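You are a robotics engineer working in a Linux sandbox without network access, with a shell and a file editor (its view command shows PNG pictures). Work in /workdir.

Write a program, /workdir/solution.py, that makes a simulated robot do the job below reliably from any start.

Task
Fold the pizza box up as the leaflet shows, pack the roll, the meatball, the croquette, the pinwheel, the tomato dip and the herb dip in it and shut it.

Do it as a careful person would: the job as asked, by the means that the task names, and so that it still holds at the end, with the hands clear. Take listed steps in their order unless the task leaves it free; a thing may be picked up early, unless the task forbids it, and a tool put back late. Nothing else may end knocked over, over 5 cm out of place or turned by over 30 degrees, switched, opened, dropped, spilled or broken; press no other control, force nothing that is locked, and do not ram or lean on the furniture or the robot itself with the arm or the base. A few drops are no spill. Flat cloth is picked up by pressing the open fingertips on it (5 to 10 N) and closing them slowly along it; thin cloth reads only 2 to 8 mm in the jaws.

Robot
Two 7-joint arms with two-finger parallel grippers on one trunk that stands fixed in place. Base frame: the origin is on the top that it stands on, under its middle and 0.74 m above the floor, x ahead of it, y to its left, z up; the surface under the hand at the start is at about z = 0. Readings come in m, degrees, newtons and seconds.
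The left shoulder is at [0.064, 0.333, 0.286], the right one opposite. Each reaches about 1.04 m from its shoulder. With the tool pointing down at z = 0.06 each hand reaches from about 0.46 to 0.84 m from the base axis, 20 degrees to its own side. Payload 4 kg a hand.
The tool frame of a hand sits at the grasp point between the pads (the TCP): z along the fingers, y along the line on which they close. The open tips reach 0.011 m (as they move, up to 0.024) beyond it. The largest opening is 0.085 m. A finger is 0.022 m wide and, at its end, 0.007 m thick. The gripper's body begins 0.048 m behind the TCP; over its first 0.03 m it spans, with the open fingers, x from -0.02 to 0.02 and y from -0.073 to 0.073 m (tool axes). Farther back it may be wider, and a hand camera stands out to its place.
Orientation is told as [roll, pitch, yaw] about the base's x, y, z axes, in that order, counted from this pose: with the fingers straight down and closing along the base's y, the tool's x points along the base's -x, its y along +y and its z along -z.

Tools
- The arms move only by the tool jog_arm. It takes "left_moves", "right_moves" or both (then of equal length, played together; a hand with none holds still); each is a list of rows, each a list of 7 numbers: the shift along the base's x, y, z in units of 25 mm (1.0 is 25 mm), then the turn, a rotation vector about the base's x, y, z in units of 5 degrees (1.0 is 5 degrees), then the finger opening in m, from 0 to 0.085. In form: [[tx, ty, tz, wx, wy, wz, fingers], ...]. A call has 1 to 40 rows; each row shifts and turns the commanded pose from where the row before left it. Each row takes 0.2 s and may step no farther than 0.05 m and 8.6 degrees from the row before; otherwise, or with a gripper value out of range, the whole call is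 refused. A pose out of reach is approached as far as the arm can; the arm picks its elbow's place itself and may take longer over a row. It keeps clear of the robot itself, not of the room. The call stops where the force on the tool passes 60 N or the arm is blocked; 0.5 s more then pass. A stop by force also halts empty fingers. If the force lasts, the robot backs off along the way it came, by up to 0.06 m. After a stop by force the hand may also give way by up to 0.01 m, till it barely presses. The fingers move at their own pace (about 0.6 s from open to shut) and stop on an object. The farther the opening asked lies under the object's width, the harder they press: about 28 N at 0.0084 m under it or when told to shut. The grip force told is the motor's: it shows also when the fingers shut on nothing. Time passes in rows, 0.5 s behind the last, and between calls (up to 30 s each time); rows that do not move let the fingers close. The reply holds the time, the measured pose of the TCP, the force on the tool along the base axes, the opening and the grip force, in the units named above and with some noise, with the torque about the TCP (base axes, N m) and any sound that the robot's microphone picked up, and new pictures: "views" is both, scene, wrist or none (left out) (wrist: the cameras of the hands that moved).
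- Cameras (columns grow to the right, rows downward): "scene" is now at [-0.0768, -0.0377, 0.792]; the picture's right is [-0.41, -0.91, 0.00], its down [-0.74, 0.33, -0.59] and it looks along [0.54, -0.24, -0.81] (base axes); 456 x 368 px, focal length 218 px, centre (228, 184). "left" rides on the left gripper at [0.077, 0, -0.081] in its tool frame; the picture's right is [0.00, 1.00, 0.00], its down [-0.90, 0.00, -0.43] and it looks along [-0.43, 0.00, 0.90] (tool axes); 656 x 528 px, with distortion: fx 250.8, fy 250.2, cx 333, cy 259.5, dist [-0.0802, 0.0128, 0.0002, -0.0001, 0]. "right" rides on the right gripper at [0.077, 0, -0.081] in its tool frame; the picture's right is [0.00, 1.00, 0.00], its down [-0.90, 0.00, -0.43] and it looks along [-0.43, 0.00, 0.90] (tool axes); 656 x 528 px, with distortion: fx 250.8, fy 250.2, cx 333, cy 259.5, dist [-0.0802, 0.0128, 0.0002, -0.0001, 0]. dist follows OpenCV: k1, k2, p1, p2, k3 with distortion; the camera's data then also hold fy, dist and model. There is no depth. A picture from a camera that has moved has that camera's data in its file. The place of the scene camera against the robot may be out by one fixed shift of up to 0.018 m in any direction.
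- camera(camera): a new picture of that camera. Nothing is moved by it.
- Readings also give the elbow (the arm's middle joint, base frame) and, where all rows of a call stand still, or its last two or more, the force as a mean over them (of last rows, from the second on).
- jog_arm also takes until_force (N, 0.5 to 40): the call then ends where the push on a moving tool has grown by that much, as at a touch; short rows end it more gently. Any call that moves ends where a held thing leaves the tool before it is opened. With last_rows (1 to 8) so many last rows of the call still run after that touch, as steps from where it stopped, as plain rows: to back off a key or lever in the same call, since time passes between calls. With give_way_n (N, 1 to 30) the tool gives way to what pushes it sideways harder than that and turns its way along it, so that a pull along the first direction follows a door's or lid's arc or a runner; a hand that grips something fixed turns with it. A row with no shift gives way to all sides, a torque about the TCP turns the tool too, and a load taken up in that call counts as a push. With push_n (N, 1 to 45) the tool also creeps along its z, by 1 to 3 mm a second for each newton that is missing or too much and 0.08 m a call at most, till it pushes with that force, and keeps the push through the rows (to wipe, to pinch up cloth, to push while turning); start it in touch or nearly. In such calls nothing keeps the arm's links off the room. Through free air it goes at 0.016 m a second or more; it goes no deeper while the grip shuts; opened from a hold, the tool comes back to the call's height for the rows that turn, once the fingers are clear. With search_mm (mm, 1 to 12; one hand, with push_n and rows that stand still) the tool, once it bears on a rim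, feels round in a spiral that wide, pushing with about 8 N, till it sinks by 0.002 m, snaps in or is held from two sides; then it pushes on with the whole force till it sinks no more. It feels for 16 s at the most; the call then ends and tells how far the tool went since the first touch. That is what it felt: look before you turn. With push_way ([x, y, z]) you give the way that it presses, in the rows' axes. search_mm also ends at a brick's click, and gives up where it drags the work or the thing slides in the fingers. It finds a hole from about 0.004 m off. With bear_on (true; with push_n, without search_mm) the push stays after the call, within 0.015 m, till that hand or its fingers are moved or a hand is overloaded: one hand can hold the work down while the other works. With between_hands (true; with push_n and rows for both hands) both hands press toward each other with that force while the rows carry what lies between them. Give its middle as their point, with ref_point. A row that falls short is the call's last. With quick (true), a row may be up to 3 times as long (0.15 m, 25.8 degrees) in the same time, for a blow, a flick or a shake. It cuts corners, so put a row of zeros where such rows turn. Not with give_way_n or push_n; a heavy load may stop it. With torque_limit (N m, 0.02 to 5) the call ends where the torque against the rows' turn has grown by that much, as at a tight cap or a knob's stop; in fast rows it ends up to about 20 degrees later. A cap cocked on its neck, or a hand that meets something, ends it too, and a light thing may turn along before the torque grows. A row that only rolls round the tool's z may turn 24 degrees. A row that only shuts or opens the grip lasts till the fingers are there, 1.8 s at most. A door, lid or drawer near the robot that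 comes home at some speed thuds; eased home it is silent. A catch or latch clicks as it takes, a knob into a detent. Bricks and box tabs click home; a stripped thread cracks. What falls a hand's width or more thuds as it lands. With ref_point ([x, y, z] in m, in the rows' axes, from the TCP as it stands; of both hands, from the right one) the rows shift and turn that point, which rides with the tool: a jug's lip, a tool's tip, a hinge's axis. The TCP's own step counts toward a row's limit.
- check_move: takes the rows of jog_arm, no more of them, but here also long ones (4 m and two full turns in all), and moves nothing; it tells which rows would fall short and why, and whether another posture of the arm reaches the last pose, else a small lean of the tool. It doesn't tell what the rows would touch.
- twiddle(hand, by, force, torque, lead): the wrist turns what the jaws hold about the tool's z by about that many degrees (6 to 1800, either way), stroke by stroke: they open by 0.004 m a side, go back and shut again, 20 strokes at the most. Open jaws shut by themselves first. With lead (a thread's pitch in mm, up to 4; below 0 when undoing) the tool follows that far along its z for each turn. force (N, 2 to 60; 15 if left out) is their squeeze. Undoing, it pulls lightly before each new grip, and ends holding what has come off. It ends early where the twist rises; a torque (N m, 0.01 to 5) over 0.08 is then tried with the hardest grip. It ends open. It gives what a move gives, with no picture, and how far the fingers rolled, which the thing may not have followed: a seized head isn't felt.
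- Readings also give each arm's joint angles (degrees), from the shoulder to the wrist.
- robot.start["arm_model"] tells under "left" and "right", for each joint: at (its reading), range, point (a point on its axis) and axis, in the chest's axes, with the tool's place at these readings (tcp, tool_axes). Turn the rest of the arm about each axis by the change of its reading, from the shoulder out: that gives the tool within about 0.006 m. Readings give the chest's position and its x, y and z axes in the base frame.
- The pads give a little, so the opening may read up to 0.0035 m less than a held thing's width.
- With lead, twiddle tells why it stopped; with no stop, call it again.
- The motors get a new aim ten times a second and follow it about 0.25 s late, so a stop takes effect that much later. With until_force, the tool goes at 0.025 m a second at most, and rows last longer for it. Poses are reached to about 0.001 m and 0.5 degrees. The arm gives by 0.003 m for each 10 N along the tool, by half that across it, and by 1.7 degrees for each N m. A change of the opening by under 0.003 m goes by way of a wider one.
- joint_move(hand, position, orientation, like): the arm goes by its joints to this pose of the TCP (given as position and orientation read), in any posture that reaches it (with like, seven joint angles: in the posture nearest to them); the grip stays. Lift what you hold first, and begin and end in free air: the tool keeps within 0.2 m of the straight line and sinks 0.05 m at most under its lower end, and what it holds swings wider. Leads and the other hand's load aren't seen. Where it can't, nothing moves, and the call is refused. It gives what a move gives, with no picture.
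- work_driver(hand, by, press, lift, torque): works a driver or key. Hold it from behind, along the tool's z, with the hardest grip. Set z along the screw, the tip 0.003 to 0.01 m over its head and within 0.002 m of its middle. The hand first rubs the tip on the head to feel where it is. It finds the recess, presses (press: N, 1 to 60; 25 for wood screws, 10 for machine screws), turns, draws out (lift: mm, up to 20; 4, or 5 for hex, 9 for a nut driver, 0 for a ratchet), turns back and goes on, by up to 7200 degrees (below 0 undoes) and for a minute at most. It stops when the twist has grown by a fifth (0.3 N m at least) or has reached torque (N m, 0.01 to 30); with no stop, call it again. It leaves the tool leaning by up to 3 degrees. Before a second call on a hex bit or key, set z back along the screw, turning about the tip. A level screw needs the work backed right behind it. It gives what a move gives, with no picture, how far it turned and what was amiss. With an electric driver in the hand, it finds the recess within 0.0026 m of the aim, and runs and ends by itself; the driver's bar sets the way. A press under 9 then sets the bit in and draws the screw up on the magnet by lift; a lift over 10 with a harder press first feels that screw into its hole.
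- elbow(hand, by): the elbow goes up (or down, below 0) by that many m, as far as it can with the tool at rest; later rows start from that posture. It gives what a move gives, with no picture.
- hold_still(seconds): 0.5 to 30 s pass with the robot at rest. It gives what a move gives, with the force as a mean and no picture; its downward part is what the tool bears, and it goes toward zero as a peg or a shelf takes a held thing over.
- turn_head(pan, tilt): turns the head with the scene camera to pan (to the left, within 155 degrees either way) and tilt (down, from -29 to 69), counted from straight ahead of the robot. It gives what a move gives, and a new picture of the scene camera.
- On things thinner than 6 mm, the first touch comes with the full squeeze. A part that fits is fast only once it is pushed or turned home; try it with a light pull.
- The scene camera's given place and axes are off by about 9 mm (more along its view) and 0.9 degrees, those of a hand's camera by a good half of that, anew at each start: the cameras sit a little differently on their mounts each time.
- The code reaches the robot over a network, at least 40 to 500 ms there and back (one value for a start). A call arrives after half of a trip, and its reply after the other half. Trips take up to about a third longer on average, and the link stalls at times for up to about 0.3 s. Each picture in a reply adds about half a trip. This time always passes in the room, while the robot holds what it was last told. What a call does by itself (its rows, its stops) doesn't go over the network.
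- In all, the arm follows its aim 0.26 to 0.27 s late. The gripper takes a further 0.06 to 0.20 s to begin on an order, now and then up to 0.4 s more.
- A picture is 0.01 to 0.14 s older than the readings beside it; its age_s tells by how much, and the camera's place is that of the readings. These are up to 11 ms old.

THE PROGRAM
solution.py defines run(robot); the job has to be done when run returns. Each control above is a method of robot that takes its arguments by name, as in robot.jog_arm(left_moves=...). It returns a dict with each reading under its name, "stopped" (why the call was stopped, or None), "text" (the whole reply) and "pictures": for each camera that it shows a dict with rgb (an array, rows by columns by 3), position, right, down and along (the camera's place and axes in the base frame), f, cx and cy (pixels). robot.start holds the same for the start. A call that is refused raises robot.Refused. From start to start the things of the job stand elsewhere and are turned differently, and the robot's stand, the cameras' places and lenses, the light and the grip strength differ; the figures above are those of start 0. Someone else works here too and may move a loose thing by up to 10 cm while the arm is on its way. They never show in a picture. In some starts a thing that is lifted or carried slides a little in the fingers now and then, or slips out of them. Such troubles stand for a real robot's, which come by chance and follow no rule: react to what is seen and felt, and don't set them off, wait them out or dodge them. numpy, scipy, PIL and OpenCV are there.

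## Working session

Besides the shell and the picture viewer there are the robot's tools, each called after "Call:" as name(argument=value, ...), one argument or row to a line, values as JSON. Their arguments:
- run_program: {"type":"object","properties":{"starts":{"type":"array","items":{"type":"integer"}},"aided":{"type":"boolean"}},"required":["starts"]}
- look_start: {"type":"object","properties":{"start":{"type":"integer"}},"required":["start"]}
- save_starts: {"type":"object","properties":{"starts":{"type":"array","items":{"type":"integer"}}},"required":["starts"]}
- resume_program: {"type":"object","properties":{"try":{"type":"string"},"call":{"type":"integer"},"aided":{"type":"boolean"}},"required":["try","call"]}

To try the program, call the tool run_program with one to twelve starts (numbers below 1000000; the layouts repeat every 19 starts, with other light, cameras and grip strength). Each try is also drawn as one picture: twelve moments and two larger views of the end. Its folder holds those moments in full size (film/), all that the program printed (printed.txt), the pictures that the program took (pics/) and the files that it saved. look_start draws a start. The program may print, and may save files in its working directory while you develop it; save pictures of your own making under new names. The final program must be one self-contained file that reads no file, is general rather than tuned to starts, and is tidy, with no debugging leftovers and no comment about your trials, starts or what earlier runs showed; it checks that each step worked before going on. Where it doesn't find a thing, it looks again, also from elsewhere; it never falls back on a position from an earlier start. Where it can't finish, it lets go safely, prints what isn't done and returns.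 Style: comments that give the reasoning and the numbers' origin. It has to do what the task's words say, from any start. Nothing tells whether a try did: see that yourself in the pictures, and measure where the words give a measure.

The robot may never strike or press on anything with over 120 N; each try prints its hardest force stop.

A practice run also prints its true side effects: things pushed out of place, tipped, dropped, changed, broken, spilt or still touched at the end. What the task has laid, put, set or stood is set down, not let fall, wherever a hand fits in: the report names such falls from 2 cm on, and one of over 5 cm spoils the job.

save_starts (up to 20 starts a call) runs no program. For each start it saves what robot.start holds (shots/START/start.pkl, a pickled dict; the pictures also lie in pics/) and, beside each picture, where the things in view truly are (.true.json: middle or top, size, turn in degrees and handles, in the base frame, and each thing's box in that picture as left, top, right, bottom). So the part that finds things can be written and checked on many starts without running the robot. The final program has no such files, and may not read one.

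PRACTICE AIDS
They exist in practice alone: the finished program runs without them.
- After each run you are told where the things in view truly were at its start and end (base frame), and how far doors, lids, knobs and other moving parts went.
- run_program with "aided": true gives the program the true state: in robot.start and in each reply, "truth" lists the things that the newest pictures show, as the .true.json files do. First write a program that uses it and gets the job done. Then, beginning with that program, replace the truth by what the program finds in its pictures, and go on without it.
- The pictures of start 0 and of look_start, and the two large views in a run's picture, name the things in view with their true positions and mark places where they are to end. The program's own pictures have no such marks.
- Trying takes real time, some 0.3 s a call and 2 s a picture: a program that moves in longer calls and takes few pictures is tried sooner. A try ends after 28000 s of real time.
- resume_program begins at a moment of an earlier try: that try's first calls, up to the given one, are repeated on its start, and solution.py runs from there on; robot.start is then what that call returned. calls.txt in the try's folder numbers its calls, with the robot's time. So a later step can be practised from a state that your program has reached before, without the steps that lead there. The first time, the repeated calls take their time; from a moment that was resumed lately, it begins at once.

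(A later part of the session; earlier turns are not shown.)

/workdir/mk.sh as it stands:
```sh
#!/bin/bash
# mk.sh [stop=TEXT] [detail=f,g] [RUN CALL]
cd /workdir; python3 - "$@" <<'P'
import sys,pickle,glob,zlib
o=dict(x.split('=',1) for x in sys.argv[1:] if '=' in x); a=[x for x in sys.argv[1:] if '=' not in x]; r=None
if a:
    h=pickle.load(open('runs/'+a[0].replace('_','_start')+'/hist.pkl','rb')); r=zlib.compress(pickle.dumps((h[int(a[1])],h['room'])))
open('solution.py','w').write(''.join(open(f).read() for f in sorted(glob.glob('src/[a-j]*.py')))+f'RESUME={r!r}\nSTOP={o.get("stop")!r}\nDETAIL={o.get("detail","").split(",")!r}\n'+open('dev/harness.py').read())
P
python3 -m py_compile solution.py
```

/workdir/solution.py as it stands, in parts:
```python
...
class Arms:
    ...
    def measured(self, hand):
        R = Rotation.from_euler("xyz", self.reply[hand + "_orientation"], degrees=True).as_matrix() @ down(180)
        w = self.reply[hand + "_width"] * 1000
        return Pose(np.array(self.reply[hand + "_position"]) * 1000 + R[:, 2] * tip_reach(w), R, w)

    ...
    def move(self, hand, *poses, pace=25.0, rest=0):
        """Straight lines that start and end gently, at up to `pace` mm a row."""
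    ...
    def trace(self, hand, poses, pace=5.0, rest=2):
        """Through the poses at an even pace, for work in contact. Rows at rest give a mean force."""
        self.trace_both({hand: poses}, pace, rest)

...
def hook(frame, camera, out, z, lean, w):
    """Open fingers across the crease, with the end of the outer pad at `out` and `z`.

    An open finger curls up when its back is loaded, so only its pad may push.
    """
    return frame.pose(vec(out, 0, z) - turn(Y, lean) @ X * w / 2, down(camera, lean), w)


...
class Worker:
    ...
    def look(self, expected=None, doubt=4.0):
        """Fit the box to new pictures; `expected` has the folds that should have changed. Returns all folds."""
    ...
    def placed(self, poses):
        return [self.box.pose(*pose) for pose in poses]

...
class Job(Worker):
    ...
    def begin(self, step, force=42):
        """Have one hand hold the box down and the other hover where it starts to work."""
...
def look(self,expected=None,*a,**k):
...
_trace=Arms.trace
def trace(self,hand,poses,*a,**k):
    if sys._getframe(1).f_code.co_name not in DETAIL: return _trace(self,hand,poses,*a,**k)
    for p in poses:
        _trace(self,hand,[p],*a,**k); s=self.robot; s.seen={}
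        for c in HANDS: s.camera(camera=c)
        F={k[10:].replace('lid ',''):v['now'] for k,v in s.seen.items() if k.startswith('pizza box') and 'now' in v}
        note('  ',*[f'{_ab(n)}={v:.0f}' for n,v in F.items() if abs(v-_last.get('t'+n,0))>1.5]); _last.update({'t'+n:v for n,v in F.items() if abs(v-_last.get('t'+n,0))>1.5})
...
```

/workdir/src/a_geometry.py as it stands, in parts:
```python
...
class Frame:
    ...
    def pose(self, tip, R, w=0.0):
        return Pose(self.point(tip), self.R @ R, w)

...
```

Call:
run_program(
  starts=[17,14,8,0,11,4],
  aided=true,
)

```text
start 17: the program ran to its end; ended at 1015 s after 490 calls; force stops 0; side effects: pizza box is still touched; picture: runs/056_start17/film.png
truly, at the start (base frame, m): pizza box middle [0.24, -0.305, 0.002], turned 121.0 degrees; roll middle [0.348, -0.679, 0.019], turned -20.0 degrees; pizza box inside top [0.238, -0.306, 0.003], turned 121.0 degrees; meatball middle [0.367, -0.609, 0.019], turned -20.0 degrees; croquette middle [0.271, -0.658, 0.017], turned -20.0 degrees; pinwheel middle [0.29, -0.588, 0.014], turned -20.0 degrees; tomato dip middle [0.362, -0.007, 0.015], turned 10.0 degrees; herb dip middle [0.12, -0.059, 0.015], turned 151.0 degrees; baking tray middle [0.319, -0.633, 0.006], turned 75.0 degrees; pizza box leaflet middle [-0.071, -0.66, 0.133], turned 105.0 degrees; pizza box left lid wing middle [0.131, -0.495, 0.002], turned to 0.0 degrees (shut 90.0, open 0.0); pin wheel middle [0.3, 0.11, 0.006], turned -79.0 degrees; pizza box left back ear middle [0.217, -0.454, 0.002], turned to 0.0 degrees (shut 90.0, open 0.0); pizza box inner wall middle [0.363, -0.232, 0.002], turned to 0.0 degrees (shut 90.0, open 0.0); pin wheel middle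 [0.3, 0.2, 0.006], turned -90.0 degrees; pizza box wall top middle [0.343, -0.243, 0.002], turned to -0.0 degrees (shut 90.0, open 0.0)
truly, at the end (base frame, m): pizza box middle [0.359, -0.128, 0.001], turned 170.0 degrees; pizza box inside top [0.359, -0.129, 0.003], turned 170.0 degrees; pinwheel middle [0.29, -0.588, 0.014], turned -20.0 degrees; herb dip middle [-0.131, -0.12, 0.015], turned 87.0 degrees; pizza box left back ear middle [0.421, -0.213, 0.023], turned to 89.9 degrees (shut 90.0, open 0.0); pizza box left side middle [0.456, -0.144, 0.022], turned to 85.0 degrees (shut 90.0, open 0.0); pizza box inner wall middle [0.373, -0.045, 0.047], turned to 69.7 degrees (shut 90.0, open 0.0); pizza box back wall middle [0.343, -0.223, 0.002], turned to 0.5 degrees (shut 90.0, open 0.0); pizza box wall top middle [0.376, -0.027, 0.036], turned to 37.7 degrees (shut 90.0, open 0.0); pizza box front wall middle [0.374, -0.04, 0.017], turned to 50.7 degrees (shut 90.0, open 0.0); pizza box left front ear middle [0.444, -0.067, 0.024], turned to 88.0 degrees (shut 90.0, open 0.0); pizza box right back ear middle [0.271, -0.187, 0.024], turned to 91.1 degrees (shut 90.0, open 0.0); pizza box right side middle [0.261, -0.111, 0.022], turned to 82.5 degrees (shut 90.0, open 0.0); pizza box lid middle [0.328, -0.313, 0.002], turned to -0.3 degrees (shut 90.0, open 0.0); pizza box left lid wing middle [0.433, -0.334, 0.002], turned to 0.1 degrees (shut 90.0, open 0.0); pin wheel middle [0.3, 0.11, 0.006], turned -79.0 degrees
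truly, parts that move: pizza box left lid wing turns from 90 (shut) to 0 (open) degrees: 0 at the start, 0 to 0.1 on the way, 0.1 at the end; pizza box left back ear turns from 90 (shut) to 0 (open) degrees: 0 at the start, -63.8 to 170.9 on the way, 89.9 at the end; pizza box inner wall turns from 90 (shut) to 0 (open) degrees: 0 at the start, -1.4 to 120.5 on the way, 69.7 at the end; pizza box wall top turns from 90 (shut) to 0 (open) degrees: -0 at the start, -0 to 66.9 on the way, 37.7 at the end; pizza box left side turns from 90 (shut) to 0 (open) degrees: 0 at the start, 0 to 157.1 on the way, 85 at the end; pizza box left front ear turns from 90 (shut) to 0 (open) degrees: 0 at the start, -63.9 to 170.5 on the way, 88 at the end; pizza box front wall turns from 90 (shut) to 0 (open) degrees: -0 at the start, -0.1 to 90.7 on the way, 50.7 at the end; pizza box right front ear turns from 90 (shut) to 0 (open) degrees: 0 at the start, -59.5 to 170.9 on the way, 89.1 at the end
Trying again: the tomato dip is not between the fingers
Trying again: the front wall rests at only 15 degrees
Trying again: the front wall rests at only 43 degrees
Trying again: the front wall rests at only 46 degrees
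Trying again: the front wall rests at only 49 degrees

start 14: the program ran to its end; ended at 947 s after 457 calls; force stops 0; side effects: pizza box is still touched; picture: runs/056_start14/film.png
truly, at the start (base frame, m): pizza box middle [0.275, 0.352, 0.002], turned -95.0 degrees; roll middle [0.127, 0.751, 0.019], turned 108.0 degrees; pizza box inside top [0.277, 0.352, 0.003], turned -95.0 degrees; meatball middle [0.06, 0.723, 0.019], turned 108.0 degrees; croquette middle [0.157, 0.677, 0.017], turned 108.0 degrees; pinwheel middle [0.091, 0.649, 0.014], turned 108.0 degrees; tomato dip middle [0.079, 0.134, 0.015], turned -36.0 degrees; herb dip middle [0.253, 0.109, 0.015], turned -15.0 degrees; pin wheel middle [0.28, -0.01, 0.006], turned 145.0 degrees; pizza box left back ear middle [0.381, 0.46, 0.002], turned to 0.0 degrees (shut 90.0, open 0.0); pin wheel middle [0.28, -0.1, 0.006], turned 134.0 degrees; pizza box left lid wing middle [0.475, 0.442, 0.002], turned to 0.0 degrees (shut 90.0, open 0.0); pin wheel middle [0.19, -0.01, 0.006], turned 123.0 degrees; pizza box left side middle [0.286, 0.469, 0.002], turned to 0.0 degrees (shut 90.0, open 0.0); pizza box leaflet middle [0.415, 0.743, 0.133], turned -71.0 degrees; pizza box back wall middle [0.372, 0.344, 0.002], turned to -0.0 degrees (shut 90.0, open 0.0)
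truly, at the end (base frame, m): pizza box middle [0.396, 0.262, 0.001], turned 36.0 degrees; roll middle [0.127, 0.751, 0.019], turned 108.0 degrees; pizza box inside top [0.395, 0.263, 0.003], turned 36.0 degrees; meatball middle [0.06, 0.723, 0.019], turned 108.0 degrees; croquette middle [0.157, 0.677, 0.017], turned 108.0 degrees; pinwheel middle [0.091, 0.649, 0.014], turned 108.0 degrees; tomato dip middle [0.039, 0.52, 0.015], turned 102.0 degrees; herb dip middle [0.309, -0.188, 0.015], turned -23.0 degrees; pizza box right back ear middle [0.414, 0.365, 0.022], turned to 90.7 degrees (shut 90.0, open 0.0); pizza box right side middle [0.475, 0.319, 0.022], turned to 86.9 degrees (shut 90.0, open 0.0); pizza box inner wall middle [0.445, 0.194, 0.047], turned to 66.1 degrees (shut 90.0, open 0.0); pizza box back wall middle [0.34, 0.34, 0.002], turned to 0.4 degrees (shut 90.0, open 0.0); pizza box wall top middle [0.455, 0.179, 0.036], turned to 40.8 degrees (shut 90.0, open 0.0); pizza box front wall middle [0.448, 0.189, 0.017], turned to 50.9 degrees (shut 90.0, open 0.0); pizza box right front ear middle [0.498, 0.245, 0.023], turned to 90.1 degrees (shut 90.0, open 0.0); pizza box left back ear middle [0.293, 0.277, 0.022], turned to 90.3 degrees (shut 90.0, open 0.0)
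truly, parts that move: pizza box left back ear turns from 90 (shut) to 0 (open) degrees: 0 at the start, -71 to 172 on the way, 90.3 at the end; pizza box left lid wing turns from 90 (shut) to 0 (open) degrees: 0 at the start, 0 to 0.1 on the way, 0.1 at the end; pizza box left side turns from 90 (shut) to 0 (open) degrees: 0 at the start, 0 to 158.4 on the way, 87.7 at the end; pizza box back wall turns from 90 (shut) to 0 (open) degrees: -0 at the start, -0.2 to 0.6 on the way, 0.4 at the end; pizza box lid turns from 90 (shut) to 0 (open) degrees: 0 at the start, -0.1 to 0.2 on the way, -0.1 at the end; pizza box front wall turns from 90 (shut) to 0 (open) degrees: -0 at the start, -0.1 to 90.7 on the way, 50.9 at the end; pizza box left front ear turns from 90 (shut) to 0 (open) degrees: 0 at the start, -71 to 171.9 on the way, 89.4 at the end; pizza box right back ear turns from 90 (shut) to 0 (open) degrees: 0 at the start, -70.5 to 171.8 on the way, 90.7 at the end
Trying again: the fingers slipped off the card's edge
Trying again: the inner wall did not come up against the front wall
Trying again: the front wall rests at only 47 degrees
Trying again: the front wall rests at only 48 degrees

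start 8: the program ran to its end; ended at 1585 s after 699 calls; force stops 0; side effects: none; picture: runs/056_start8/film.png
truly, at the start (base frame, m): pizza box middle [0.193, 0.066, 0.002], turned 74.0 degrees; roll middle [0.234, -0.247, 0.019], turned -4.0 degrees; pizza box inside top [0.191, 0.066, 0.003], turned 74.0 degrees; meatball middle [0.232, -0.175, 0.019], turned -4.0 degrees; croquette middle [0.154, -0.248, 0.017], turned -4.0 degrees; pinwheel middle [0.152, -0.176, 0.014], turned -4.0 degrees; tomato dip middle [0.186, 0.311, 0.015], turned 104.0 degrees; herb dip middle [0.231, 0.407, 0.015], turned 86.0 degrees; pizza box right front ear middle [0.319, 0.152, 0.002], turned to 0.0 degrees (shut 90.0, open 0.0); pizza box inner wall middle [0.331, 0.027, 0.002], turned to -0.0 degrees (shut 90.0, open 0.0); pizza box wall top middle [0.309, 0.034, 0.002], turned to -0.0 degrees (shut 90.0, open 0.0); pizza box left front ear middle [0.256, -0.073, 0.002], turned to 0.0 degrees (shut 90.0, open 0.0); pizza box right side middle [0.224, 0.178, 0.002], turned to 0.0 degrees (shut 90.0, open 0.0); pizza box front wall middle [0.286, 0.04, 0.002], turned to -0.0 degrees (shut 90.0, open 0.0); baking tray middle [0.193, -0.212, 0.006], turned 91.0 degrees; pizza box right back ear middle [0.132, 0.204, 0.002], turned to 0.0 degrees (shut 90.0, open 0.0)
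truly, at the end (base frame, m): pizza box middle [0.255, 0.026, 0.002], turned 23.0 degrees; roll middle [0.234, -0.247, 0.019], turned -4.0 degrees; pizza box inside top [0.254, 0.028, 0.003], turned 23.0 degrees; meatball middle [0.232, -0.175, 0.019], turned -4.0 degrees; croquette middle [0.154, -0.248, 0.017], turned -4.0 degrees; pinwheel middle [0.152, -0.176, 0.014], turned -4.0 degrees; tomato dip middle [0.243, 0.057, 0.018], turned 169.0 degrees; herb dip middle [0.053, 0.097, 0.022], turned 171.0 degrees; pizza box right front ear middle [0.349, -0.014, 0.021], turned to 89.5 degrees (shut 90.0, open 0.0); pizza box wall top middle [0.283, -0.042, 0.042], turned to 91.1 degrees (shut 90.0, open 0.0); pizza box front wall middle [0.284, -0.045, 0.022], turned to 89.2 degrees (shut 90.0, open 0.0); pizza box inner wall middle [0.282, -0.038, 0.022], turned to 87.9 degrees (shut 90.0, open 0.0); pizza box right side middle [0.344, 0.063, 0.022], turned to 89.9 degrees (shut 90.0, open 0.0); pin wheel middle [0.02, 0.51, 0.006], turned -35.0 degrees; baking tray middle [0.193, -0.212, 0.006], turned 91.0 degrees; pin wheel middle [0.02, 0.6, 0.006], turned -46.0 degrees
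truly, parts that move: pizza box right front ear turns from 90 (shut) to 0 (open) degrees: 0 at the start, -74.6 to 172 on the way, 89.5 at the end; pizza box inner wall turns from 90 (shut) to 0 (open) degrees: -0 at the start, -1.4 to 109.2 on the way, 87.9 at the end; pizza box wall top turns from 90 (shut) to 0 (open) degrees: -0 at the start, -0 to 91.2 on the way, 91.1 at the end; pizza box left front ear turns from 90 (shut) to 0 (open) degrees: 0 at the start, -71.2 to 171.7 on the way, 89.5 at the end; pizza box right side turns from 90 (shut) to 0 (open) degrees: 0 at the start, 0 to 159.6 on the way, 89.9 at the end; pizza box front wall turns from 90 (shut) to 0 (open) degrees: -0 at the start, -0.1 to 89.9 on the way, 89.2 at the end; pizza box right back ear turns from 90 (shut) to 0 (open) degrees: 0 at the start, -74.6 to 171.3 on the way, 91.4 at the end; pizza box left side turns from 90 (shut) to 0 (open) degrees: 0 at the start, 0 to 158.7 on the way, 89.9 at the end
Trying again: the left side rests at only 41 degrees
Trying again: the fingers slipped off the card's edge
Trying again: the left wing rests at only 6 degrees
Trying again: the fingers slipped off the card's edge
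Trying again: a move was stopped: stopped in row 26 (left hand): the held thing left the tool; the commanded pose is now the measured one
Trying again: there is no place where the arms can pack the herb dip
Trying again: there is no place where the arms can pack the herb dip

start 0: the program ran to its end; ended at 1107 s after 506 calls; force stops 0; side effects: pizza box is still touched; picture: runs/056_start0/film.png
truly, at the start (base frame, m): pizza box middle [0.235, -0.25, 0.002], turned 81.0 degrees; roll middle [0.266, -0.54, 0.019], turned 39.0 degrees; pizza box inside top [0.233, -0.25, 0.003], turned 81.0 degrees; meatball middle [0.216, -0.488, 0.019], turned 39.0 degrees; croquette middle [0.208, -0.596, 0.017], turned 39.0 degrees; pinwheel middle [0.158, -0.544, 0.014], turned 39.0 degrees; tomato dip middle [0.379, -0.023, 0.015], turned 41.0 degrees; herb dip middle [0.228, -0.03, 0.015], turned -113.0 degrees; baking tray middle [0.212, -0.542, 0.006], turned 134.0 degrees; pizza box right front ear middle [0.35, -0.15, 0.002], turned to 0.0 degrees (shut 90.0, open 0.0); pizza box right side middle [0.253, -0.135, 0.002], turned to 0.0 degrees (shut 90.0, open 0.0); pizza box leaflet middle [-0.082, -0.623, 0.133], turned 100.0 degrees; pin wheel middle [0.3, 0.11, 0.006], turned -79.0 degrees; pizza box front wall middle [0.33, -0.265, 0.002], turned to -0.0 degrees (shut 90.0, open 0.0); pizza box wall top middle [0.354, -0.269, 0.002], turned to -0.0 degrees (shut 90.0, open 0.0); pizza box inner wall middle [0.376, -0.272, 0.002], turned to 0.0 degrees (shut 90.0, open 0.0)
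truly, at the end (base frame, m): pizza box middle [0.369, -0.286, 0.001], turned 15.0 degrees; roll middle [0.266, -0.54, 0.019], turned 39.0 degrees; pizza box inside top [0.369, -0.285, 0.003], turned 15.0 degrees; meatball middle [0.216, -0.488, 0.019], turned 39.0 degrees; pinwheel middle [0.158, -0.544, 0.014], turned 39.0 degrees; tomato dip middle [0.36, 0.61, 0.015], turned 126.0 degrees; herb dip middle [0.359, -0.609, 0.015], turned 147.0 degrees; pizza box left back ear middle [0.278, -0.235, 0.023], turned to 90.4 degrees (shut 90.0, open 0.0); pizza box left side middle [0.275, -0.312, 0.022], turned to 85.9 degrees (shut 90.0, open 0.0); pizza box inner wall middle [0.391, -0.366, 0.045], turned to 67.0 degrees (shut 90.0, open 0.0); pizza box back wall middle [0.345, -0.193, 0.002], turned to 0.7 degrees (shut 90.0, open 0.0); pizza box wall top middle [0.396, -0.385, 0.036], turned to 45.8 degrees (shut 90.0, open 0.0); pizza box left front ear middle [0.318, -0.377, 0.023], turned to 88.1 degrees (shut 90.0, open 0.0); pizza box front wall middle [0.393, -0.373, 0.017], turned to 50.3 degrees (shut 90.0, open 0.0); pizza box right front ear middle [0.458, -0.339, 0.022], turned to 87.8 degrees (shut 90.0, open 0.0); pizza box right back ear middle [0.422, -0.196, 0.022], turned to 89.6 degrees (shut 90.0, open 0.0)
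truly, parts that move: pizza box right front ear turns from 90 (shut) to 0 (open) degrees: 0 at the start, -71 to 171.6 on the way, 87.8 at the end; pizza box right side turns from 90 (shut) to 0 (open) degrees: 0 at the start, 0 to 158.4 on the way, 87.8 at the end; pizza box front wall turns from 90 (shut) to 0 (open) degrees: -0 at the start, -0 to 90.2 on the way, 50.3 at the end; pizza box wall top turns from 90 (shut) to 0 (open) degrees: -0 at the start, -0 to 75.5 on the way, 45.8 at the end; pizza box inner wall turns from 90 (shut) to 0 (open) degrees: 0 at the start, -1.5 to 122 on the way, 67 at the end; pizza box right back ear turns from 90 (shut) to 0 (open) degrees: 0 at the start, -71 to 169.2 on the way, 89.6 at the end; pizza box left front ear turns from 90 (shut) to 0 (open) degrees: 0 at the start, -66.1 to 170.6 on the way, 88.1 at the end; pizza box left side turns from 90 (shut) to 0 (open) degrees: 0 at the start, 0 to 157.7 on the way, 85.9 at the end
Trying again: the box is not where it was
Trying again: the fingers slipped off the card's edge
Trying again: the inner wall did not come up against the front wall
Trying again: the front wall rests at only 50 degrees
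Trying again: the front wall rests at only 52 degrees

start 11: the program ran to its end; ended at 1119 s after 518 calls; force stops 0; side effects: pizza box lid is still touched; picture: runs/056_start11/film.png
truly, at the start (base frame, m): pizza box middle [0.195, -0.081, 0.002], turned -107.0 degrees; roll middle [0.205, 0.095, 0.019], turned -23.0 degrees; pizza box inside top [0.197, -0.082, 0.003], turned -107.0 degrees; meatball middle [0.227, 0.164, 0.019], turned -23.0 degrees; croquette middle [0.129, 0.119, 0.017], turned -23.0 degrees; pinwheel middle [0.151, 0.188, 0.014], turned -23.0 degrees; tomato dip middle [0.204, -0.409, 0.015], turned 6.0 degrees; herb dip middle [0.278, -0.312, 0.015], turned -162.0 degrees; pizza box leaflet middle [0.494, 0.236, 0.133], turned -99.0 degrees; pizza box left lid wing middle [0.409, -0.034, 0.002], turned to 0.0 degrees (shut 90.0, open 0.0); pizza box left back ear middle [0.321, 0.002, 0.002], turned to 0.0 degrees (shut 90.0, open 0.0); pizza box right lid wing middle [0.347, -0.239, 0.002], turned to 0.0 degrees (shut 90.0, open 0.0); pizza box lid flap middle [0.459, -0.161, 0.002], turned to 0.0 degrees (shut 90.0, open 0.0); pizza box left side middle [0.229, 0.03, 0.002], turned to 0.0 degrees (shut 90.0, open 0.0); pizza box lid middle [0.375, -0.136, 0.002], turned to 0.0 degrees (shut 90.0, open 0.0); baking tray middle [0.178, 0.142, 0.006], turned 72.0 degrees
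truly, at the end (base frame, m): pizza box middle [0.444, -0.234, 0.002], turned 158.0 degrees; roll middle [0.205, 0.095, 0.019], turned -23.0 degrees; pizza box inside top [0.443, -0.236, 0.003], turned 158.0 degrees; meatball middle [0.227, 0.164, 0.019], turned -23.0 degrees; croquette middle [0.129, 0.119, 0.017], turned -23.0 degrees; pinwheel middle [0.151, 0.188, 0.014], turned -23.0 degrees; herb dip middle [0.309, -0.701, 0.015], turned -105.0 degrees; pizza box lid middle [0.374, -0.409, 0.002], turned to 0.0 degrees (shut 90.0, open 0.0); pizza box lid flap middle [0.342, -0.49, 0.002], turned to 0.2 degrees (shut 90.0, open 0.0); pizza box right lid wing middle [0.274, -0.372, 0.002], turned to 0.2 degrees (shut 90.0, open 0.0); pizza box back wall middle [0.408, -0.324, 0.002], turned to -0.0 degrees (shut 90.0, open 0.0); pizza box left lid wing middle [0.473, -0.451, 0.002], turned to 0.1 degrees (shut 90.0, open 0.0); pin wheel middle [0.28, -0.51, 0.006], turned 145.0 degrees; pizza box right back ear middle [0.348, -0.274, 0.022], turned to 90.8 degrees (shut 90.0, open 0.0); pizza box left back ear middle [0.486, -0.329, 0.022], turned to 90.8 degrees (shut 90.0, open 0.0); pin wheel middle [0.19, -0.51, 0.006], turned 123.0 degrees
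truly, parts that move: pizza box left lid wing turns from 90 (shut) to 0 (open) degrees: 0 at the start, 0 to 0.1 on the way, 0.1 at the end; pizza box left back ear turns from 90 (shut) to 0 (open) degrees: 0 at the start, -70.3 to 171.2 on the way, 90.8 at the end; pizza box right lid wing turns from 90 (shut) to 0 (open) degrees: 0 at the start, 0 to 0.2 on the way, 0.2 at the end; pizza box lid flap turns from 90 (shut) to 0 (open) degrees: 0 at the start, 0 to 0.2 on the way, 0.2 at the end; pizza box left side turns from 90 (shut) to 0 (open) degrees: 0 at the start, 0 to 158.6 on the way, 88.4 at the end; pizza box lid turns from 90 (shut) to 0 (open) degrees: 0 at the start, -0.1 to 0.1 on the way, 0 at the end; pizza box right back ear turns from 90 (shut) to 0 (open) degrees: 0 at the start, -69.9 to 171.2 on the way, 90.8 at the end; pizza box back wall turns from 90 (shut) to 0 (open) degrees: -0 at the start, -0.1 to 1.2 on the way, -0 at the end
Trying again: the front wall rests at only -2 degrees
Trying again: the inner wall did not come up against the front wall
Trying again: a move was stopped: stopped in row 5 (left hand): the arm was blocked; the commanded pose is now the measured one
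Trying again: a move was stopped: stopped in row 5 (left hand): the arm was blocked; the commanded pose is now the measured one
Trying again: a move was stopped: stopped in row 5 (left hand): the arm was blocked; the commanded pose is now the measured one

start 4: the program ran to its end; ended at 479 s after 228 calls; force stops 1, the hardest at 60 N; side effects: pizza box is still touched; picture: runs/056_start4/film.png
truly, at the start (base frame, m): pizza box middle [0.223, 0.418, 0.002], turned 75.0 degrees; roll middle [0.143, 0.697, 0.019], turned 161.0 degrees; pizza box inside top [0.221, 0.419, 0.003], turned 75.0 degrees; meatball middle [0.126, 0.627, 0.019], turned 161.0 degrees; croquette middle [0.221, 0.677, 0.017], turned 161.0 degrees; pinwheel middle [0.203, 0.607, 0.014], turned 161.0 degrees; tomato dip middle [0.025, 0.167, 0.015], turned 137.0 degrees; herb dip middle [0.288, 0.133, 0.015], turned 169.0 degrees; pin wheel middle [0.28, -0.01, 0.006], turned 145.0 degrees; pin wheel middle [0.28, -0.1, 0.006], turned 134.0 degrees; pin wheel middle [0.19, -0.01, 0.006], turned 123.0 degrees; baking tray middle [0.173, 0.652, 0.006], turned -104.0 degrees; pin wheel middle [0.19, -0.1, 0.006], turned 112.0 degrees; dough docker leaflet middle [0.499, -0.26, 0.133], turned -90.0 degrees; pizza box right lid wing middle [0.066, 0.571, 0.002], turned to 0.0 degrees (shut 90.0, open 0.0); pizza box right back ear middle [0.16, 0.556, 0.002], turned to 0.0 degrees (shut 90.0, open 0.0)
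truly, at the end (base frame, m): pizza box middle [0.43, 0.322, 0.001], turned 64.0 degrees; roll middle [0.144, 0.698, 0.019], turned 161.0 degrees; pizza box inside top [0.428, 0.323, 0.003], turned 64.0 degrees; pinwheel middle [0.205, 0.609, 0.014], turned 161.0 degrees; tomato dip middle [0.025, 0.167, 0.015], turned 137.0 degrees; herb dip middle [0.309, -0.189, 0.015], turned 149.0 degrees; pizza box right side middle [0.474, 0.411, 0.022], turned to 84.0 degrees (shut 90.0, open 0.0); pizza box front wall middle [0.517, 0.279, 0.002], turned to 0.8 degrees (shut 90.0, open 0.0); pizza box left front ear middle [0.467, 0.176, 0.009], turned to -1.5 degrees (shut 90.0, open 0.0); pizza box right front ear middle [0.564, 0.381, 0.02], turned to -33.2 degrees (shut 90.0, open 0.0); pizza box wall top middle [0.538, 0.269, 0.002], turned to -0.0 degrees (shut 90.0, open 0.0); pizza box back wall middle [0.343, 0.365, 0.002], turned to 0.1 degrees (shut 90.0, open 0.0); pizza box inner wall middle [0.558, 0.259, 0.002], turned to -0.0 degrees (shut 90.0, open 0.0); pizza box right back ear middle [0.397, 0.463, 0.02], turned to -33.4 degrees (shut 90.0, open 0.0); pizza box left side middle [0.379, 0.219, 0.01], turned to 24.3 degrees (shut 90.0, open 0.0); pizza box left back ear middle [0.293, 0.262, 0.009], turned to -2.0 degrees (shut 90.0, open 0.0)
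truly, parts that move: pizza box right lid wing turns from 90 (shut) to 0 (open) degrees: 0 at the start, 0 to 0.1 on the way, 0.1 at the end; pizza box right back ear turns from 90 (shut) to 0 (open) degrees: 0 at the start, -70.8 to 1.3 on the way, -33.4 at the end; pizza box wall top turns from 90 (shut) to 0 (open) degrees: -0 at the start, -0 to -0 on the way, -0 at the end; pizza box front wall turns from 90 (shut) to 0 (open) degrees: -0 at the start, -0 to 1.1 on the way, 0.8 at the end; pizza box inner wall turns from 90 (shut) to 0 (open) degrees: 0 at the start, 0 to 0 on the way, -0 at the end; pizza box right front ear turns from 90 (shut) to 0 (open) degrees: 0 at the start, -70.8 to 0.3 on the way, -33.2 at the end; pizza box left front ear turns from 90 (shut) to 0 (open) degrees: 0 at the start, -1.6 to 0.4 on the way, -1.5 at the end; pizza box right side turns from 90 (shut) to 0 (open) degrees: 0 at the start, 0 to 158.7 on the way, 84 at the end
Trying again: a move was stopped: stopped in row 13 (left hand): the force on the tool passed its limit at 60 N (the readings are from after the stop); the commanded pose is now the measured one
Trying again: the box is not where it was
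Trying again: the box is not where it was
```

```bash
cd /workdir; ./lg -s 056
```

```text
## 056_start0: 13 marks; == raise the front wall at call 376
FAILED #208 fold in the right front ear : the box is not where it was
FAILED #331 raise the front wall : the fingers slipped off the card's edge
FAILED #395 roll the front wall over and lock it : the inner wall did not come up against the front wall
FAILED #432 roll the front wall over and lock it : the front wall rests at only 50 degrees
FAILED #471 roll the front wall over and lock it : the front wall rests at only 52 degrees
FAILED #506 roll the front wall over and lock it : the front wall rests at only 52 degrees
EXC Failed('the front wall rests at only 52 degrees') ['work:1980', 'g:2083', 'do:1990', 'lock_front:1839', 'finish:1741']
END 1106s cpu 152 mem 369
## 056_start11: 14 marks; == roll the front wall over and lock it at call 463
FAILED #358 raise the front wall : the front wall rests at only -2 degrees
FAILED #425 roll the front wall over and lock it : the inner wall did not come up against the front wall
FAILED #476 start the crease of the left wing : a move was stopped: stopped in row 5 (left hand): the arm was blocked; the commanded pose is now the measured one
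FAILED #490 start the crease of the left wing : a move was stopped: stopped in row 5 (left hand): the arm was blocked; the commanded pose is now the measured one
FAILED #504 start the crease of the left wing : a move was stopped: stopped in row 5 (left hand): the arm was blocked; the commanded pose is now the measured one
FAILED #518 start the crease of the left wing : a move was stopped: stopped in row 5 (left hand): the arm was blocked; the commanded pose is now the measured one
EXC Failed('a move was stopped: stopped in row 5 (left hand): the arm was blocked; the commanded pose is now the measured one') ['work:1980', 'g:2083', 'do:1990', 'loosen:1787', 'push_up:1767', 'begin
END 1119s cpu 134 mem 349
## 056_start14: 12 marks; == raise the front wall at call 336
FAILED #291 raise the front wall : the fingers slipped off the card's edge
FAILED #355 roll the front wall over and lock it : the inner wall did not come up against the front wall
FAILED #390 roll the front wall over and lock it : the front wall rests at only 47 degrees
FAILED #424 roll the front wall over and lock it : the front wall rests at only 48 degrees
FAILED #457 roll the front wall over and lock it : the front wall rests at only 49 degrees
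EXC Failed('the front wall rests at only 49 degrees') ['work:1980', 'g:2083', 'do:1990', 'lock_front:1839', 'finish:1741']
END 946s cpu 158 mem 358
## 056_start17: 12 marks; == raise the front wall at call 365
FAILED #59 cleared : the tomato dip is not between the fingers
FAILED #334 raise the front wall : the front wall rests at only 15 degrees
FAILED #391 roll the front wall over and lock it : the front wall rests at only 43 degrees
FAILED #425 roll the front wall over and lock it : the front wall rests at only 46 degrees
FAILED #458 roll the front wall over and lock it : the front wall rests at only 49 degrees
FAILED #490 roll the front wall over and lock it : the front wall rests at only 47 degrees
EXC Failed('the front wall rests at only 47 degrees') ['work:1980', 'g:2083', 'do:1990', 'lock_front:1839', 'finish:1741']
END 1014s cpu 177 mem 360
## 056_start4: 5 marks; == fold up the right side at call 157
FAILED #174 fold in the left front ear : a move was stopped: stopped in row 13 (left hand): the force on the tool passed its limit at 60 N (the readings are from after the stop); the commanded pose is
FAILED #203 fold in the left front ear : the box is not where it was
FAILED #228 fold in the left front ear : the left front ear rests at only 2 degrees
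EXC Failed('the left front ear rests at only 2 degrees') ['work:1980', 'g:2083', 'do:1990', 'fold_ear:1797', 'finish:1741']
END 479s cpu 101 mem 357
## 056_start8: 22 marks; == pack the tomato dip at call 680
FAILED #106 fold up the left side : the left side rests at only 41 degrees
FAILED #333 raise the front wall : the fingers slipped off the card's edge
FAILED #438 start the crease of the left wing : the left wing rests at only 6 degrees
FAILED #463 start the crease of the left wing : the fingers slipped off the card's edge
FAILED #690 pack the herb dip : a move was stopped: stopped in row 26 (left hand): the held thing left the tool; the commanded pose is now the measured one
EXC Failed('there is no place where the arms can pack the herb dip') ['work:1975', 'plan_stations:2061', 'plan_stations:1337']
END 1557s cpu 217 mem 349
```

```bash
cd /workdir && cat > lc <<'E'
#!/bin/bash
# compact log
/workdir/lg $1 $2 $3 $4 | sed -E 's/ [0-9]+s ([a-z_]+)/ \1/; s/ w0\.[0-9]//; s/the commanded pose.*//' | cut -c1-150
E
chmod +x lc; ./lc 056_14 275 356; echo; ./lc 056_17 305 392 | grep -v prise
```

```text
L#280 (401,256,36.9) met96 err[0.6 -0.7] 0.0
-#282 prise r[0.5 -173.6 0.3] F[0. -4.3 -0.1] 
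-#283 prise r[0.4 -173.5 0.1] F[-0.2 -8.1 2.] 
-#284 prise r[0.4 -173.5 0.1] F[-1.5 -9.3 2.4] 
-#285 prise r[0.2 -172.8 6.6] F[1.2 -9.3 -0.1] 
-#286 prise r[0.1 -171.8 13.5] F[-1.9 -10.9 0.8] 
-#287 prise r[0.2 -169.9 20.1] F[-0. -11. 1.3] 
-#288 prise r[-0.1 -166.8 27.6] F[-1.9 -11.7 3.3] 
-#289 prise r[-0.4 -162.1 36.7] F[0.9 -10.1 2.4] 
FAILED #291 raise the front wall : the fingers slipped off the card's edge
L#297 (400,258,36.6) met94 err[0.6 0.5] -0.0
PLAN 17s (400,258,37) 2 | (340,338,175) 3 | (440,178,31) 11
L#301 (400,258,36.5) met92/93 err[0.7 0.6] -0.1
L#309 (400,258,36.6) met95 err[0.5 0.8] 0.1
-#310 prise r[1.5 -181.2 0.3] F[-0.7 1.8 2.8] 
-#311 prise r[0.3 -174.6 0.1] F[0.5 -4.5 2.4] 
-#312 prise r[0.2 -174.3 0.1] F[0.8 -8.7 1.2] 
-#313 prise r[0.1 -174.2 -0.] F[-0.5 -9.6 1.4] 
-#314 prise r[0. -173.4 6.4] F[-2.6 -10.3 0.7] 
-#315 prise r[-0.3 -171. 14.1] F[0.5 -11.9 2.3] 
-#316 prise r[-0.3 -168.6 20.6] F[-0.4 -11.1 2.5] 
-#317 prise r[-0.5 -165.4 27.5] F[0.7 -9.4 3.5] 
-#318 prise r[0.1 -159.9 33.8] F[-1.1 -9.9 4.] 
-#319 prise r[0.1 -151.6 39.1] F[-0.2 -6. 4.] 
-#320 prise r[-0. -143.3 44.] F[1.3 -4.2 0.9] 
-#321 prise r[-0.7 -133.5 46.5] F[1.6 -2.9 0.8] 
L#330 (400,258,36.4) met96 err[0.9 0.] 0.1 FW=1(-0) WT=21(30) IW=7(0)
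L#336 (400,258,36.4) met97 err[1.1 0.] 0.1 FW=24(25) WT=22(30) IW=13(2)
== raise the front wall at call 336
L#343 (400,259,36.4) met96 err[1. 0.6] 0.0 WT=22(30) IW=13(1)
L#350 (400,258,36.1) met98 err[0.2 0.1] -0.1 FW=45(46) WT=59(49) IW=-1(12)
-#351 lock_front r[1. -66.4 36.1] w45.6 F[-3.8 -2.7 6.8] 
-#352 lock_front r[1. -68.5 24.3] w35.7 F[0.8 4.9 3.3] 
!#353 lock_front r[-1.2 -70.6 2.9] w9.1 F[-1.4 -0.9 1.2] stopped in row 7 (right hand): the held thing left the tool; 
-#354 lock_front l[41.9 24.2 4.1] F[-2.2 1.2 42.7] r[-0.8 -71. 2.9] w9.1 F[-1.9 4.2 0.9] 
FAILED #355 roll the front wall over and lock it : the inner wall did not come up against the front wall

L#309 (357,-126,169.0) met97 err[-0.2 0.9] -0.0
L#328 (357,-127,169.4) met98 err[-0.4 1.1] 0.2 FW=-2(-0) WT=9(7) IW=-1(-1) LBE=89(90)
L#334 (357,-128,169.5) met98 err[-0.4 1.1] 0.1 FW=15(17) WT=27(35) IW=15(1)
FAILED #334 raise the front wall : the front wall rests at only 15 degrees
-#335 rise r[-40.6 25.3 7.2] F[-1. 1.7 4.] 
L#339 (357,-128,169.4) met99 err[-0.3 0.9] 0.2 WT=26(35) IW=13(1)
PLAN 18s (357,-128,169) 4 | (297,-188,-155) 3 | (357,-68,127) 9
L#343 (357,-128,169.4) met99 err[-0.3 0.9] 0.2 WT=26(35) IW=13(1)
L#352 (357,-128,169.5) met97 err[-0.2 1.] 0.0 WT=26(35) IW=12(1)
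L#359 (357,-128,169.5) met91/90/97/97 err[-0.3 1.1] 0.0 FW=15(17) WT=34(35) IW=6(1)
L#365 (357,-128,169.5) met97 err[-0. 1.2] -0.0 FW=25(28) WT=28(35) IW=19(1)
== raise the front wall at call 365
L#372 (357,-128,169.4) met97 err[-0. 1.2] -0.1 WT=27(35) IW=18(1)
L#379 (357,-129,169.5) met96 err[0. 1.7] -0.0 FW=42(43) WT=38(45) IW=28(21)
-#380 lock_front l[0.3 -68.8 36.2] w38.4 F[1.9 -5.9 8.2] 
-#381 lock_front l[0.4 -76.5 12.4] w9.0 F[-3.3 3.3 -12.6] 
-#382 lock_front l[0.6 -76.5 11.1] w9.0 F[3.9 -5.3 12.8] 
L#391 (357,-129,169.5) met80/77/97/98 err[0.5 1.6] -0.0 FW=43(49) WT=60(38) IW=106(66)
FAILED #391 roll the front wall over and lock it : the front wall rests at only 43 degrees
-#392 rise r[-40. 22.7 6.8] F[0.7 0.4 4.2] 
```

```bash
cd /workdir && cat > dev/x1.py <<'P'
def lock_front(self, step):
    arms=self.arms
    hand, route, _ = self.begin(step)
    P=lambda *pts: self.placed([hook(route.crease, route.camera, o, z, 0, 0) for o,z in pts])
    roll=P((88,40),(47,62),(7,68),(-10,62),(-22,50),(-30,41),(-37,31),(-35,22),(-28,14),(-22,11),(-16,11),(-10,13),(-5,13),(-5,7),(-5,3),(-30,10),(-30,60),(-4,60))
    arms.move(hand, roll[0]); arms.trace(hand, roll[1:], pace=6)
    raise SystemError
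Job.lock_front=lock_front
P
./mk.sh detail=lock_front 056_14 336; cat dev/x1.py >> solution.py
```

```text
(no output)
```

Call:
resume_program(
  try="056_start14",
  call=336,
  aided=true,
)

```text
start 14: the program ran to its end; ended at 764 s after 59 calls; force stops 0; side effects: pizza box is still touched; picture: runs/057_start14/film.png
truly, at the start (base frame, m): pizza box middle [0.275, 0.352, 0.002], turned -95.0 degrees; roll middle [0.127, 0.751, 0.019], turned 108.0 degrees; pizza box inside top [0.277, 0.352, 0.003], turned -95.0 degrees; meatball middle [0.06, 0.723, 0.019], turned 108.0 degrees; croquette middle [0.157, 0.677, 0.017], turned 108.0 degrees; pinwheel middle [0.091, 0.649, 0.014], turned 108.0 degrees; tomato dip middle [0.079, 0.134, 0.015], turned -36.0 degrees; herb dip middle [0.253, 0.109, 0.015], turned -15.0 degrees; pin wheel middle [0.28, -0.01, 0.006], turned 145.0 degrees; pizza box left back ear middle [0.381, 0.46, 0.002], turned to 0.0 degrees (shut 90.0, open 0.0); pin wheel middle [0.28, -0.1, 0.006], turned 134.0 degrees; pizza box left lid wing middle [0.475, 0.442, 0.002], turned to 0.0 degrees (shut 90.0, open 0.0); pin wheel middle [0.19, -0.01, 0.006], turned 123.0 degrees; pizza box left side middle [0.286, 0.469, 0.002], turned to 0.0 degrees (shut 90.0, open 0.0); pizza box leaflet middle [0.415, 0.743, 0.133], turned -71.0 degrees; pizza box back wall middle [0.372, 0.344, 0.002], turned to -0.0 degrees (shut 90.0, open 0.0)
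truly, at the end (base frame, m): pizza box middle [0.403, 0.254, 0.001], turned 37.0 degrees; roll middle [0.127, 0.751, 0.019], turned 108.0 degrees; pizza box inside top [0.402, 0.255, 0.003], turned 37.0 degrees; meatball middle [0.06, 0.723, 0.019], turned 108.0 degrees; croquette middle [0.157, 0.677, 0.017], turned 108.0 degrees; pinwheel middle [0.091, 0.649, 0.014], turned 108.0 degrees; tomato dip middle [0.039, 0.52, 0.015], turned 102.0 degrees; herb dip middle [0.309, -0.188, 0.015], turned -23.0 degrees; pizza box inner wall middle [0.457, 0.182, 0.05], turned to 33.0 degrees (shut 90.0, open 0.0); pizza box right back ear middle [0.419, 0.357, 0.022], turned to 90.8 degrees (shut 90.0, open 0.0); pizza box wall top middle [0.465, 0.171, 0.033], turned to 57.3 degrees (shut 90.0, open 0.0); pizza box right side middle [0.481, 0.313, 0.022], turned to 86.9 degrees (shut 90.0, open 0.0); pizza box front wall middle [0.457, 0.181, 0.016], turned to 44.6 degrees (shut 90.0, open 0.0); pizza box back wall middle [0.345, 0.332, 0.002], turned to 0.3 degrees (shut 90.0, open 0.0); pizza box right front ear middle [0.505, 0.238, 0.023], turned to 87.9 degrees (shut 90.0, open 0.0); pizza box left front ear middle [0.389, 0.151, 0.023], turned to 87.8 degrees (shut 90.0, open 0.0)
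truly, parts that move: pizza box left back ear turns from 90 (shut) to 0 (open) degrees: 0 at the start, -71 to 172 on the way, 90.4 at the end; pizza box left lid wing turns from 90 (shut) to 0 (open) degrees: 0 at the start, 0 to 0.1 on the way, 0.1 at the end; pizza box left side turns from 90 (shut) to 0 (open) degrees: 0 at the start, 0 to 158.4 on the way, 87 at the end; pizza box back wall turns from 90 (shut) to 0 (open) degrees: -0 at the start, -0.2 to 0.3 on the way, 0.3 at the end; pizza box lid turns from 90 (shut) to 0 (open) degrees: 0 at the start, -0.1 to 0.2 on the way, -0.1 at the end; pizza box front wall turns from 90 (shut) to 0 (open) degrees: -0 at the start, -0.1 to 91.1 on the way, 44.6 at the end; pizza box right lid wing turns from 90 (shut) to 0 (open) degrees: 0 at the start, 0 to 0 on the way, 0 at the end; pizza box right back ear turns from 90 (shut) to 0 (open) degrees: 0 at the start, -70.5 to 171.8 on the way, 90.8 at the end
```

```bash
cd /workdir; ./ld 057_14 336 500
```

```text
L#343 (400,259,36.3) met97 err[0.7 0.7] 0.2 FW=24(25) WT=22(30) IW=13(1) LS=87 LFE=93 LBE=89(90) RS=88(87) RFE
-#345 r[0.1 -126.3 61.6] w0.1 F[1.4 -1.6 2.1]  IW=5 RBE=91 WT=46 RS=87 FW=37 RFE=90 LFE=92
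-#348 r[0.3 -85.6 69.7] w0.1 F[0.2 -2. 1.9]  IW=7 WT=54 FW=60
-#351 r[0.3 -68.8 65.3] w0.1 F[1.5 -2. 2.6]  WT=60 FW=71
-#354 r[0.2 -55.2 53.2] w0.1 F[-0.4 -0.8 2.7]  IW=9 WT=76 FW=78
-#357 r[0.1 -49.1 45.2] w0.1 F[-0.4 -2.2 3.7]  WT=83 FW=84
-#360 r[0.1 -42.3 38.] w0.1 F[-3.3 -4.8 9.]  IW=14 WT=86 FW=91 RS=89 RFE=98 LS=89
-#363 r[0.3 -41.5 27.2] w0.1 F[-0.9 -1. 8.]  IW=19 WT=99 RS=91 RFE=94 LS=91
-#366 r[-0. -45.2 20.9] w0.1 F[-1.7 2.1 8.1]  IW=34
-#369 r[0.1 -49.1 17.3] w0.1 F[1.2 4.7 6.5]  IW=49 RFE=92
-#372 r[0.2 -51.5 16.3] w0.1 F[0.4 8.9 5.2]  IW=56 FW=90 RFE=90
-#375 r[0.2 -53.3 16.6] w0.1 F[3.3 13.1 2.2]  IW=59
-#387 r[-0.4 -46.8 10.8] w0.1 F[0.7 2.7 2.1]  IW=50 WT=96 FW=88
.#390 r[0.1 -48.3 60.8] w0.1 F[-0.1 -0.4 0.4]  IW=33 RS=87 WT=57 FW=52 RFE=88 LFE=88
.#393 r[0.3 -75.7 61.3] w0.1 F[-0.1 -0.5 -1.1]  FW=45
```

```bash
cd /workdir && cat > dev/x1.py <<'P'
def lock_front(self, step):
    arms=self.arms
    hand, route, _ = self.begin(step)
    P=lambda *pts: self.placed([hook(route.crease, route.camera, o, z, 0, 0) for o,z in pts])
    H=lambda *pts: self.placed([hook(route.crease, route.camera, *p) for p in pts])
    roll=P((88,40),(47,62),(7,68),(-10,62),(-22,50),(-30,41),(-37,31),(-35,22),(-28,14),(-22,11),(-34,22),(-30,66),(-3,95))
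    arms.move(hand, roll[0]); _trace(arms,hand, roll[1:], pace=6)
    arms.move(hand, *H((50, 90, 30, 70)), rest=2)
    self.look({"front wall": 47, "wall top": 56, "inner wall": 32})
    _trace(arms,hand,H((50,25,30,70),(25,27,30,70)),pace=6)
    arms.trace(hand,H((2,37,30,70),(2,37,30,36),(2,37,30,36),(2,32,15,33),(2,27,5,30),(2,20,0,24),(2,10,0,24),(2,11,0,17),(1,13,0,10),(-3,15,0,0),(-3,15,0,0)),pace=5)
    z=15
    while arms.measured(hand).w>11 and z<28:
        z+=2.5; arms.trace(hand,H((-3,z,0,0)),rest=4)
    z=arms.measured(hand).tip[2]
    arms.trace(hand,H((-3,z-3,0,0),(-3,z-7,0,0),(-.5,z-7,0,5),(-.5,z-7,0,5),(1,z-7,0,8.2),(1,z-7,0,8.2),(11,z-7,0,28),(11,z-7,0,28),(11,60,0,28),(-4,60,0,0),(-4,60,0,0),(-4,46,0,0),(-4,42,0,0),(-4,37,0,0),(-4,60,0,0)),pace=5)
    raise SystemError
Job.lock_front=lock_front
P
./mk.sh detail=lock_front 056_14 336; cat dev/x1.py >> solution.py
```

```text
(no output)
```

Call:
resume_program(
  try="056_start14",
  call=336,
  aided=true,
)

```text
start 14: the program ran to its end; ended at 805 s after 97 calls; force stops 0; side effects: pizza box is still touched; picture: runs/058_start14/film.png
truly, at the start (base frame, m): pizza box middle [0.275, 0.352, 0.002], turned -95.0 degrees; roll middle [0.127, 0.751, 0.019], turned 108.0 degrees; pizza box inside top [0.277, 0.352, 0.003], turned -95.0 degrees; meatball middle [0.06, 0.723, 0.019], turned 108.0 degrees; croquette middle [0.157, 0.677, 0.017], turned 108.0 degrees; pinwheel middle [0.091, 0.649, 0.014], turned 108.0 degrees; tomato dip middle [0.079, 0.134, 0.015], turned -36.0 degrees; herb dip middle [0.253, 0.109, 0.015], turned -15.0 degrees; pin wheel middle [0.28, -0.01, 0.006], turned 145.0 degrees; pizza box left back ear middle [0.381, 0.46,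 0.002], turned to 0.0 degrees (shut 90.0, open 0.0); pin wheel middle [0.28, -0.1, 0.006], turned 134.0 degrees; pizza box left lid wing middle [0.475, 0.442, 0.002], turned to 0.0 degrees (shut 90.0, open 0.0); pin wheel middle [0.19, -0.01, 0.006], turned 123.0 degrees; pizza box left side middle [0.286, 0.469, 0.002], turned to 0.0 degrees (shut 90.0, open 0.0); pizza box leaflet middle [0.415, 0.743, 0.133], turned -71.0 degrees; pizza box back wall middle [0.372, 0.344, 0.002], turned to -0.0 degrees (shut 90.0, open 0.0)
truly, at the end (base frame, m): pizza box middle [0.402, 0.256, 0.001], turned 36.0 degrees; roll middle [0.127, 0.751, 0.019], turned 108.0 degrees; pizza box inside top [0.401, 0.257, 0.003], turned 36.0 degrees; meatball middle [0.06, 0.723, 0.019], turned 108.0 degrees; croquette middle [0.157, 0.677, 0.017], turned 108.0 degrees; pinwheel middle [0.091, 0.649, 0.014], turned 108.0 degrees; tomato dip middle [0.039, 0.52, 0.015], turned 102.0 degrees; herb dip middle [0.309, -0.188, 0.015], turned -23.0 degrees; pizza box wall top middle [0.445, 0.196, 0.042], turned to 80.8 degrees (shut 90.0, open 0.0); pizza box right back ear middle [0.418, 0.358, 0.022], turned to 90.8 degrees (shut 90.0, open 0.0); pizza box right side middle [0.48, 0.313, 0.022], turned to 88.4 degrees (shut 90.0, open 0.0); pizza box inner wall middle [0.443, 0.2, 0.023], turned to 98.0 degrees (shut 90.0, open 0.0); pizza box front wall middle [0.447, 0.194, 0.022], turned to 89.3 degrees (shut 90.0, open 0.0); pizza box back wall middle [0.345, 0.334, 0.001], turned to 0.4 degrees (shut 90.0, open 0.0); pizza box right front ear middle [0.503, 0.239, 0.022], turned to 89.5 degrees (shut 90.0, open 0.0); pizza box left back ear middle [0.299, 0.271, 0.022], turned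 to 90.4 degrees (shut 90.0, open 0.0)
truly, parts that move: pizza box left back ear turns from 90 (shut) to 0 (open) degrees: 0 at the start, 0 to 90.5 on the way, 90.4 at the end; pizza box left lid wing turns from 90 (shut) to 0 (open) degrees: 0 at the start, 0 to 0 on the way, 0 at the end; pizza box left side turns from 90 (shut) to 0 (open) degrees: 0 at the start, 0 to 90 on the way, 88.2 at the end; pizza box back wall turns from 90 (shut) to 0 (open) degrees: -0 at the start, -0 to 0.4 on the way, 0.4 at the end; pizza box right back ear turns from 90 (shut) to 0 (open) degrees: 90.9 at the start, 90.8 to 90.9 on the way, 90.8 at the end; pizza box right side turns from 90 (shut) to 0 (open) degrees: 86.8 at the start, 86.7 to 90 on the way, 88.4 at the end; pizza box inner wall turns from 90 (shut) to 0 (open) degrees: 1.5 at the start, 1.4 to 108.8 on the way, 98 at the end; pizza box wall top turns from 90 (shut) to 0 (open) degrees: 30.5 at the start, 30.4 to 97.8 on the way, 80.8 at the end
```

```bash
cd /workdir; ./ld 058_14 345 500
```

```text
L#350 (400,258,36.0) met83/84/88/87 err[0.1 0.1] -0.1 FW=46(47) WT=30(50) IW=45(19)
-#352 r[0. -50.5 55.8] w70.7 F[-0.7 -2.8 -0.8]  IW=19 WT=50 FW=86 RBE=91 RS=87 LFE=89 RFE=89
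-#355 r[0.8 -65.4 48.2] w35.9 F[-0.8 -1. 2.1]  WT=52 RFE=91 LFE=92
-#361 r[0.5 -66.2 38.1] w31.9 F[-0.9 -3.1 2.1]  WT=73 IW=26 LBE=90
-#364 r[1.2 -65.9 31.1] w30.0 F[-0.7 -0.5 2.8]  WT=86 IW=31 FW=88 LS=88
-#367 r[-0.2 -67.6 23.4] w25.4 F[1. 0.7 3.7]  WT=97 IW=40 RS=90 LS=90
-#371 l[41.5 24.3 3.9] w0.1 F[-4. 1.4 46.] r[1.2 -68.2 16.4] w25.0 F[-3. -1.8 6.5]  IW=48
-#374 r[1.4 -71.1 16.] w19.8 F[-1.9 -0.4 5.4]  IW=59
-#377 r[1.5 -72. 16.6] w18.3 F[-1.8 2. 0.8]  WT=92 IW=67
-#380 r[1.6 -72.5 16.8] w17.4 F[1. 4.3 -2.7]  WT=88 IW=73
-#383 r[1.5 -72.7 16.8] w16.8 F[0.6 3.5 -2.]  WT=85 IW=79
-#386 r[1.3 -76.1 18.] w9.6 F[3.2 0.9 -3.]  WT=72 IW=109 FW=90 RS=88 LS=88
-#398 r[1.3 -76.2 17.6] w9.6 F[-2.1 0. 6.2]  WT=73 IW=107
-#401 r[1.1 -76.3 12.4] w9.6 F[1.6 -2.3 -0.2]  WT=77 IW=104
.#407 r[0.8 -74.9 12.4] w28.1 F[0.2 -0.3 -0.3]  IW=101
.#425 r[0.5 -73.2 43.7] w0.1 F[0.2 -0.1 0.3]  WT=79
!#428 r[0.5 -73.1 43.2] w0.1 F[-0.9 0.8 5.7] heard: click, click WT=81 IW=98
```

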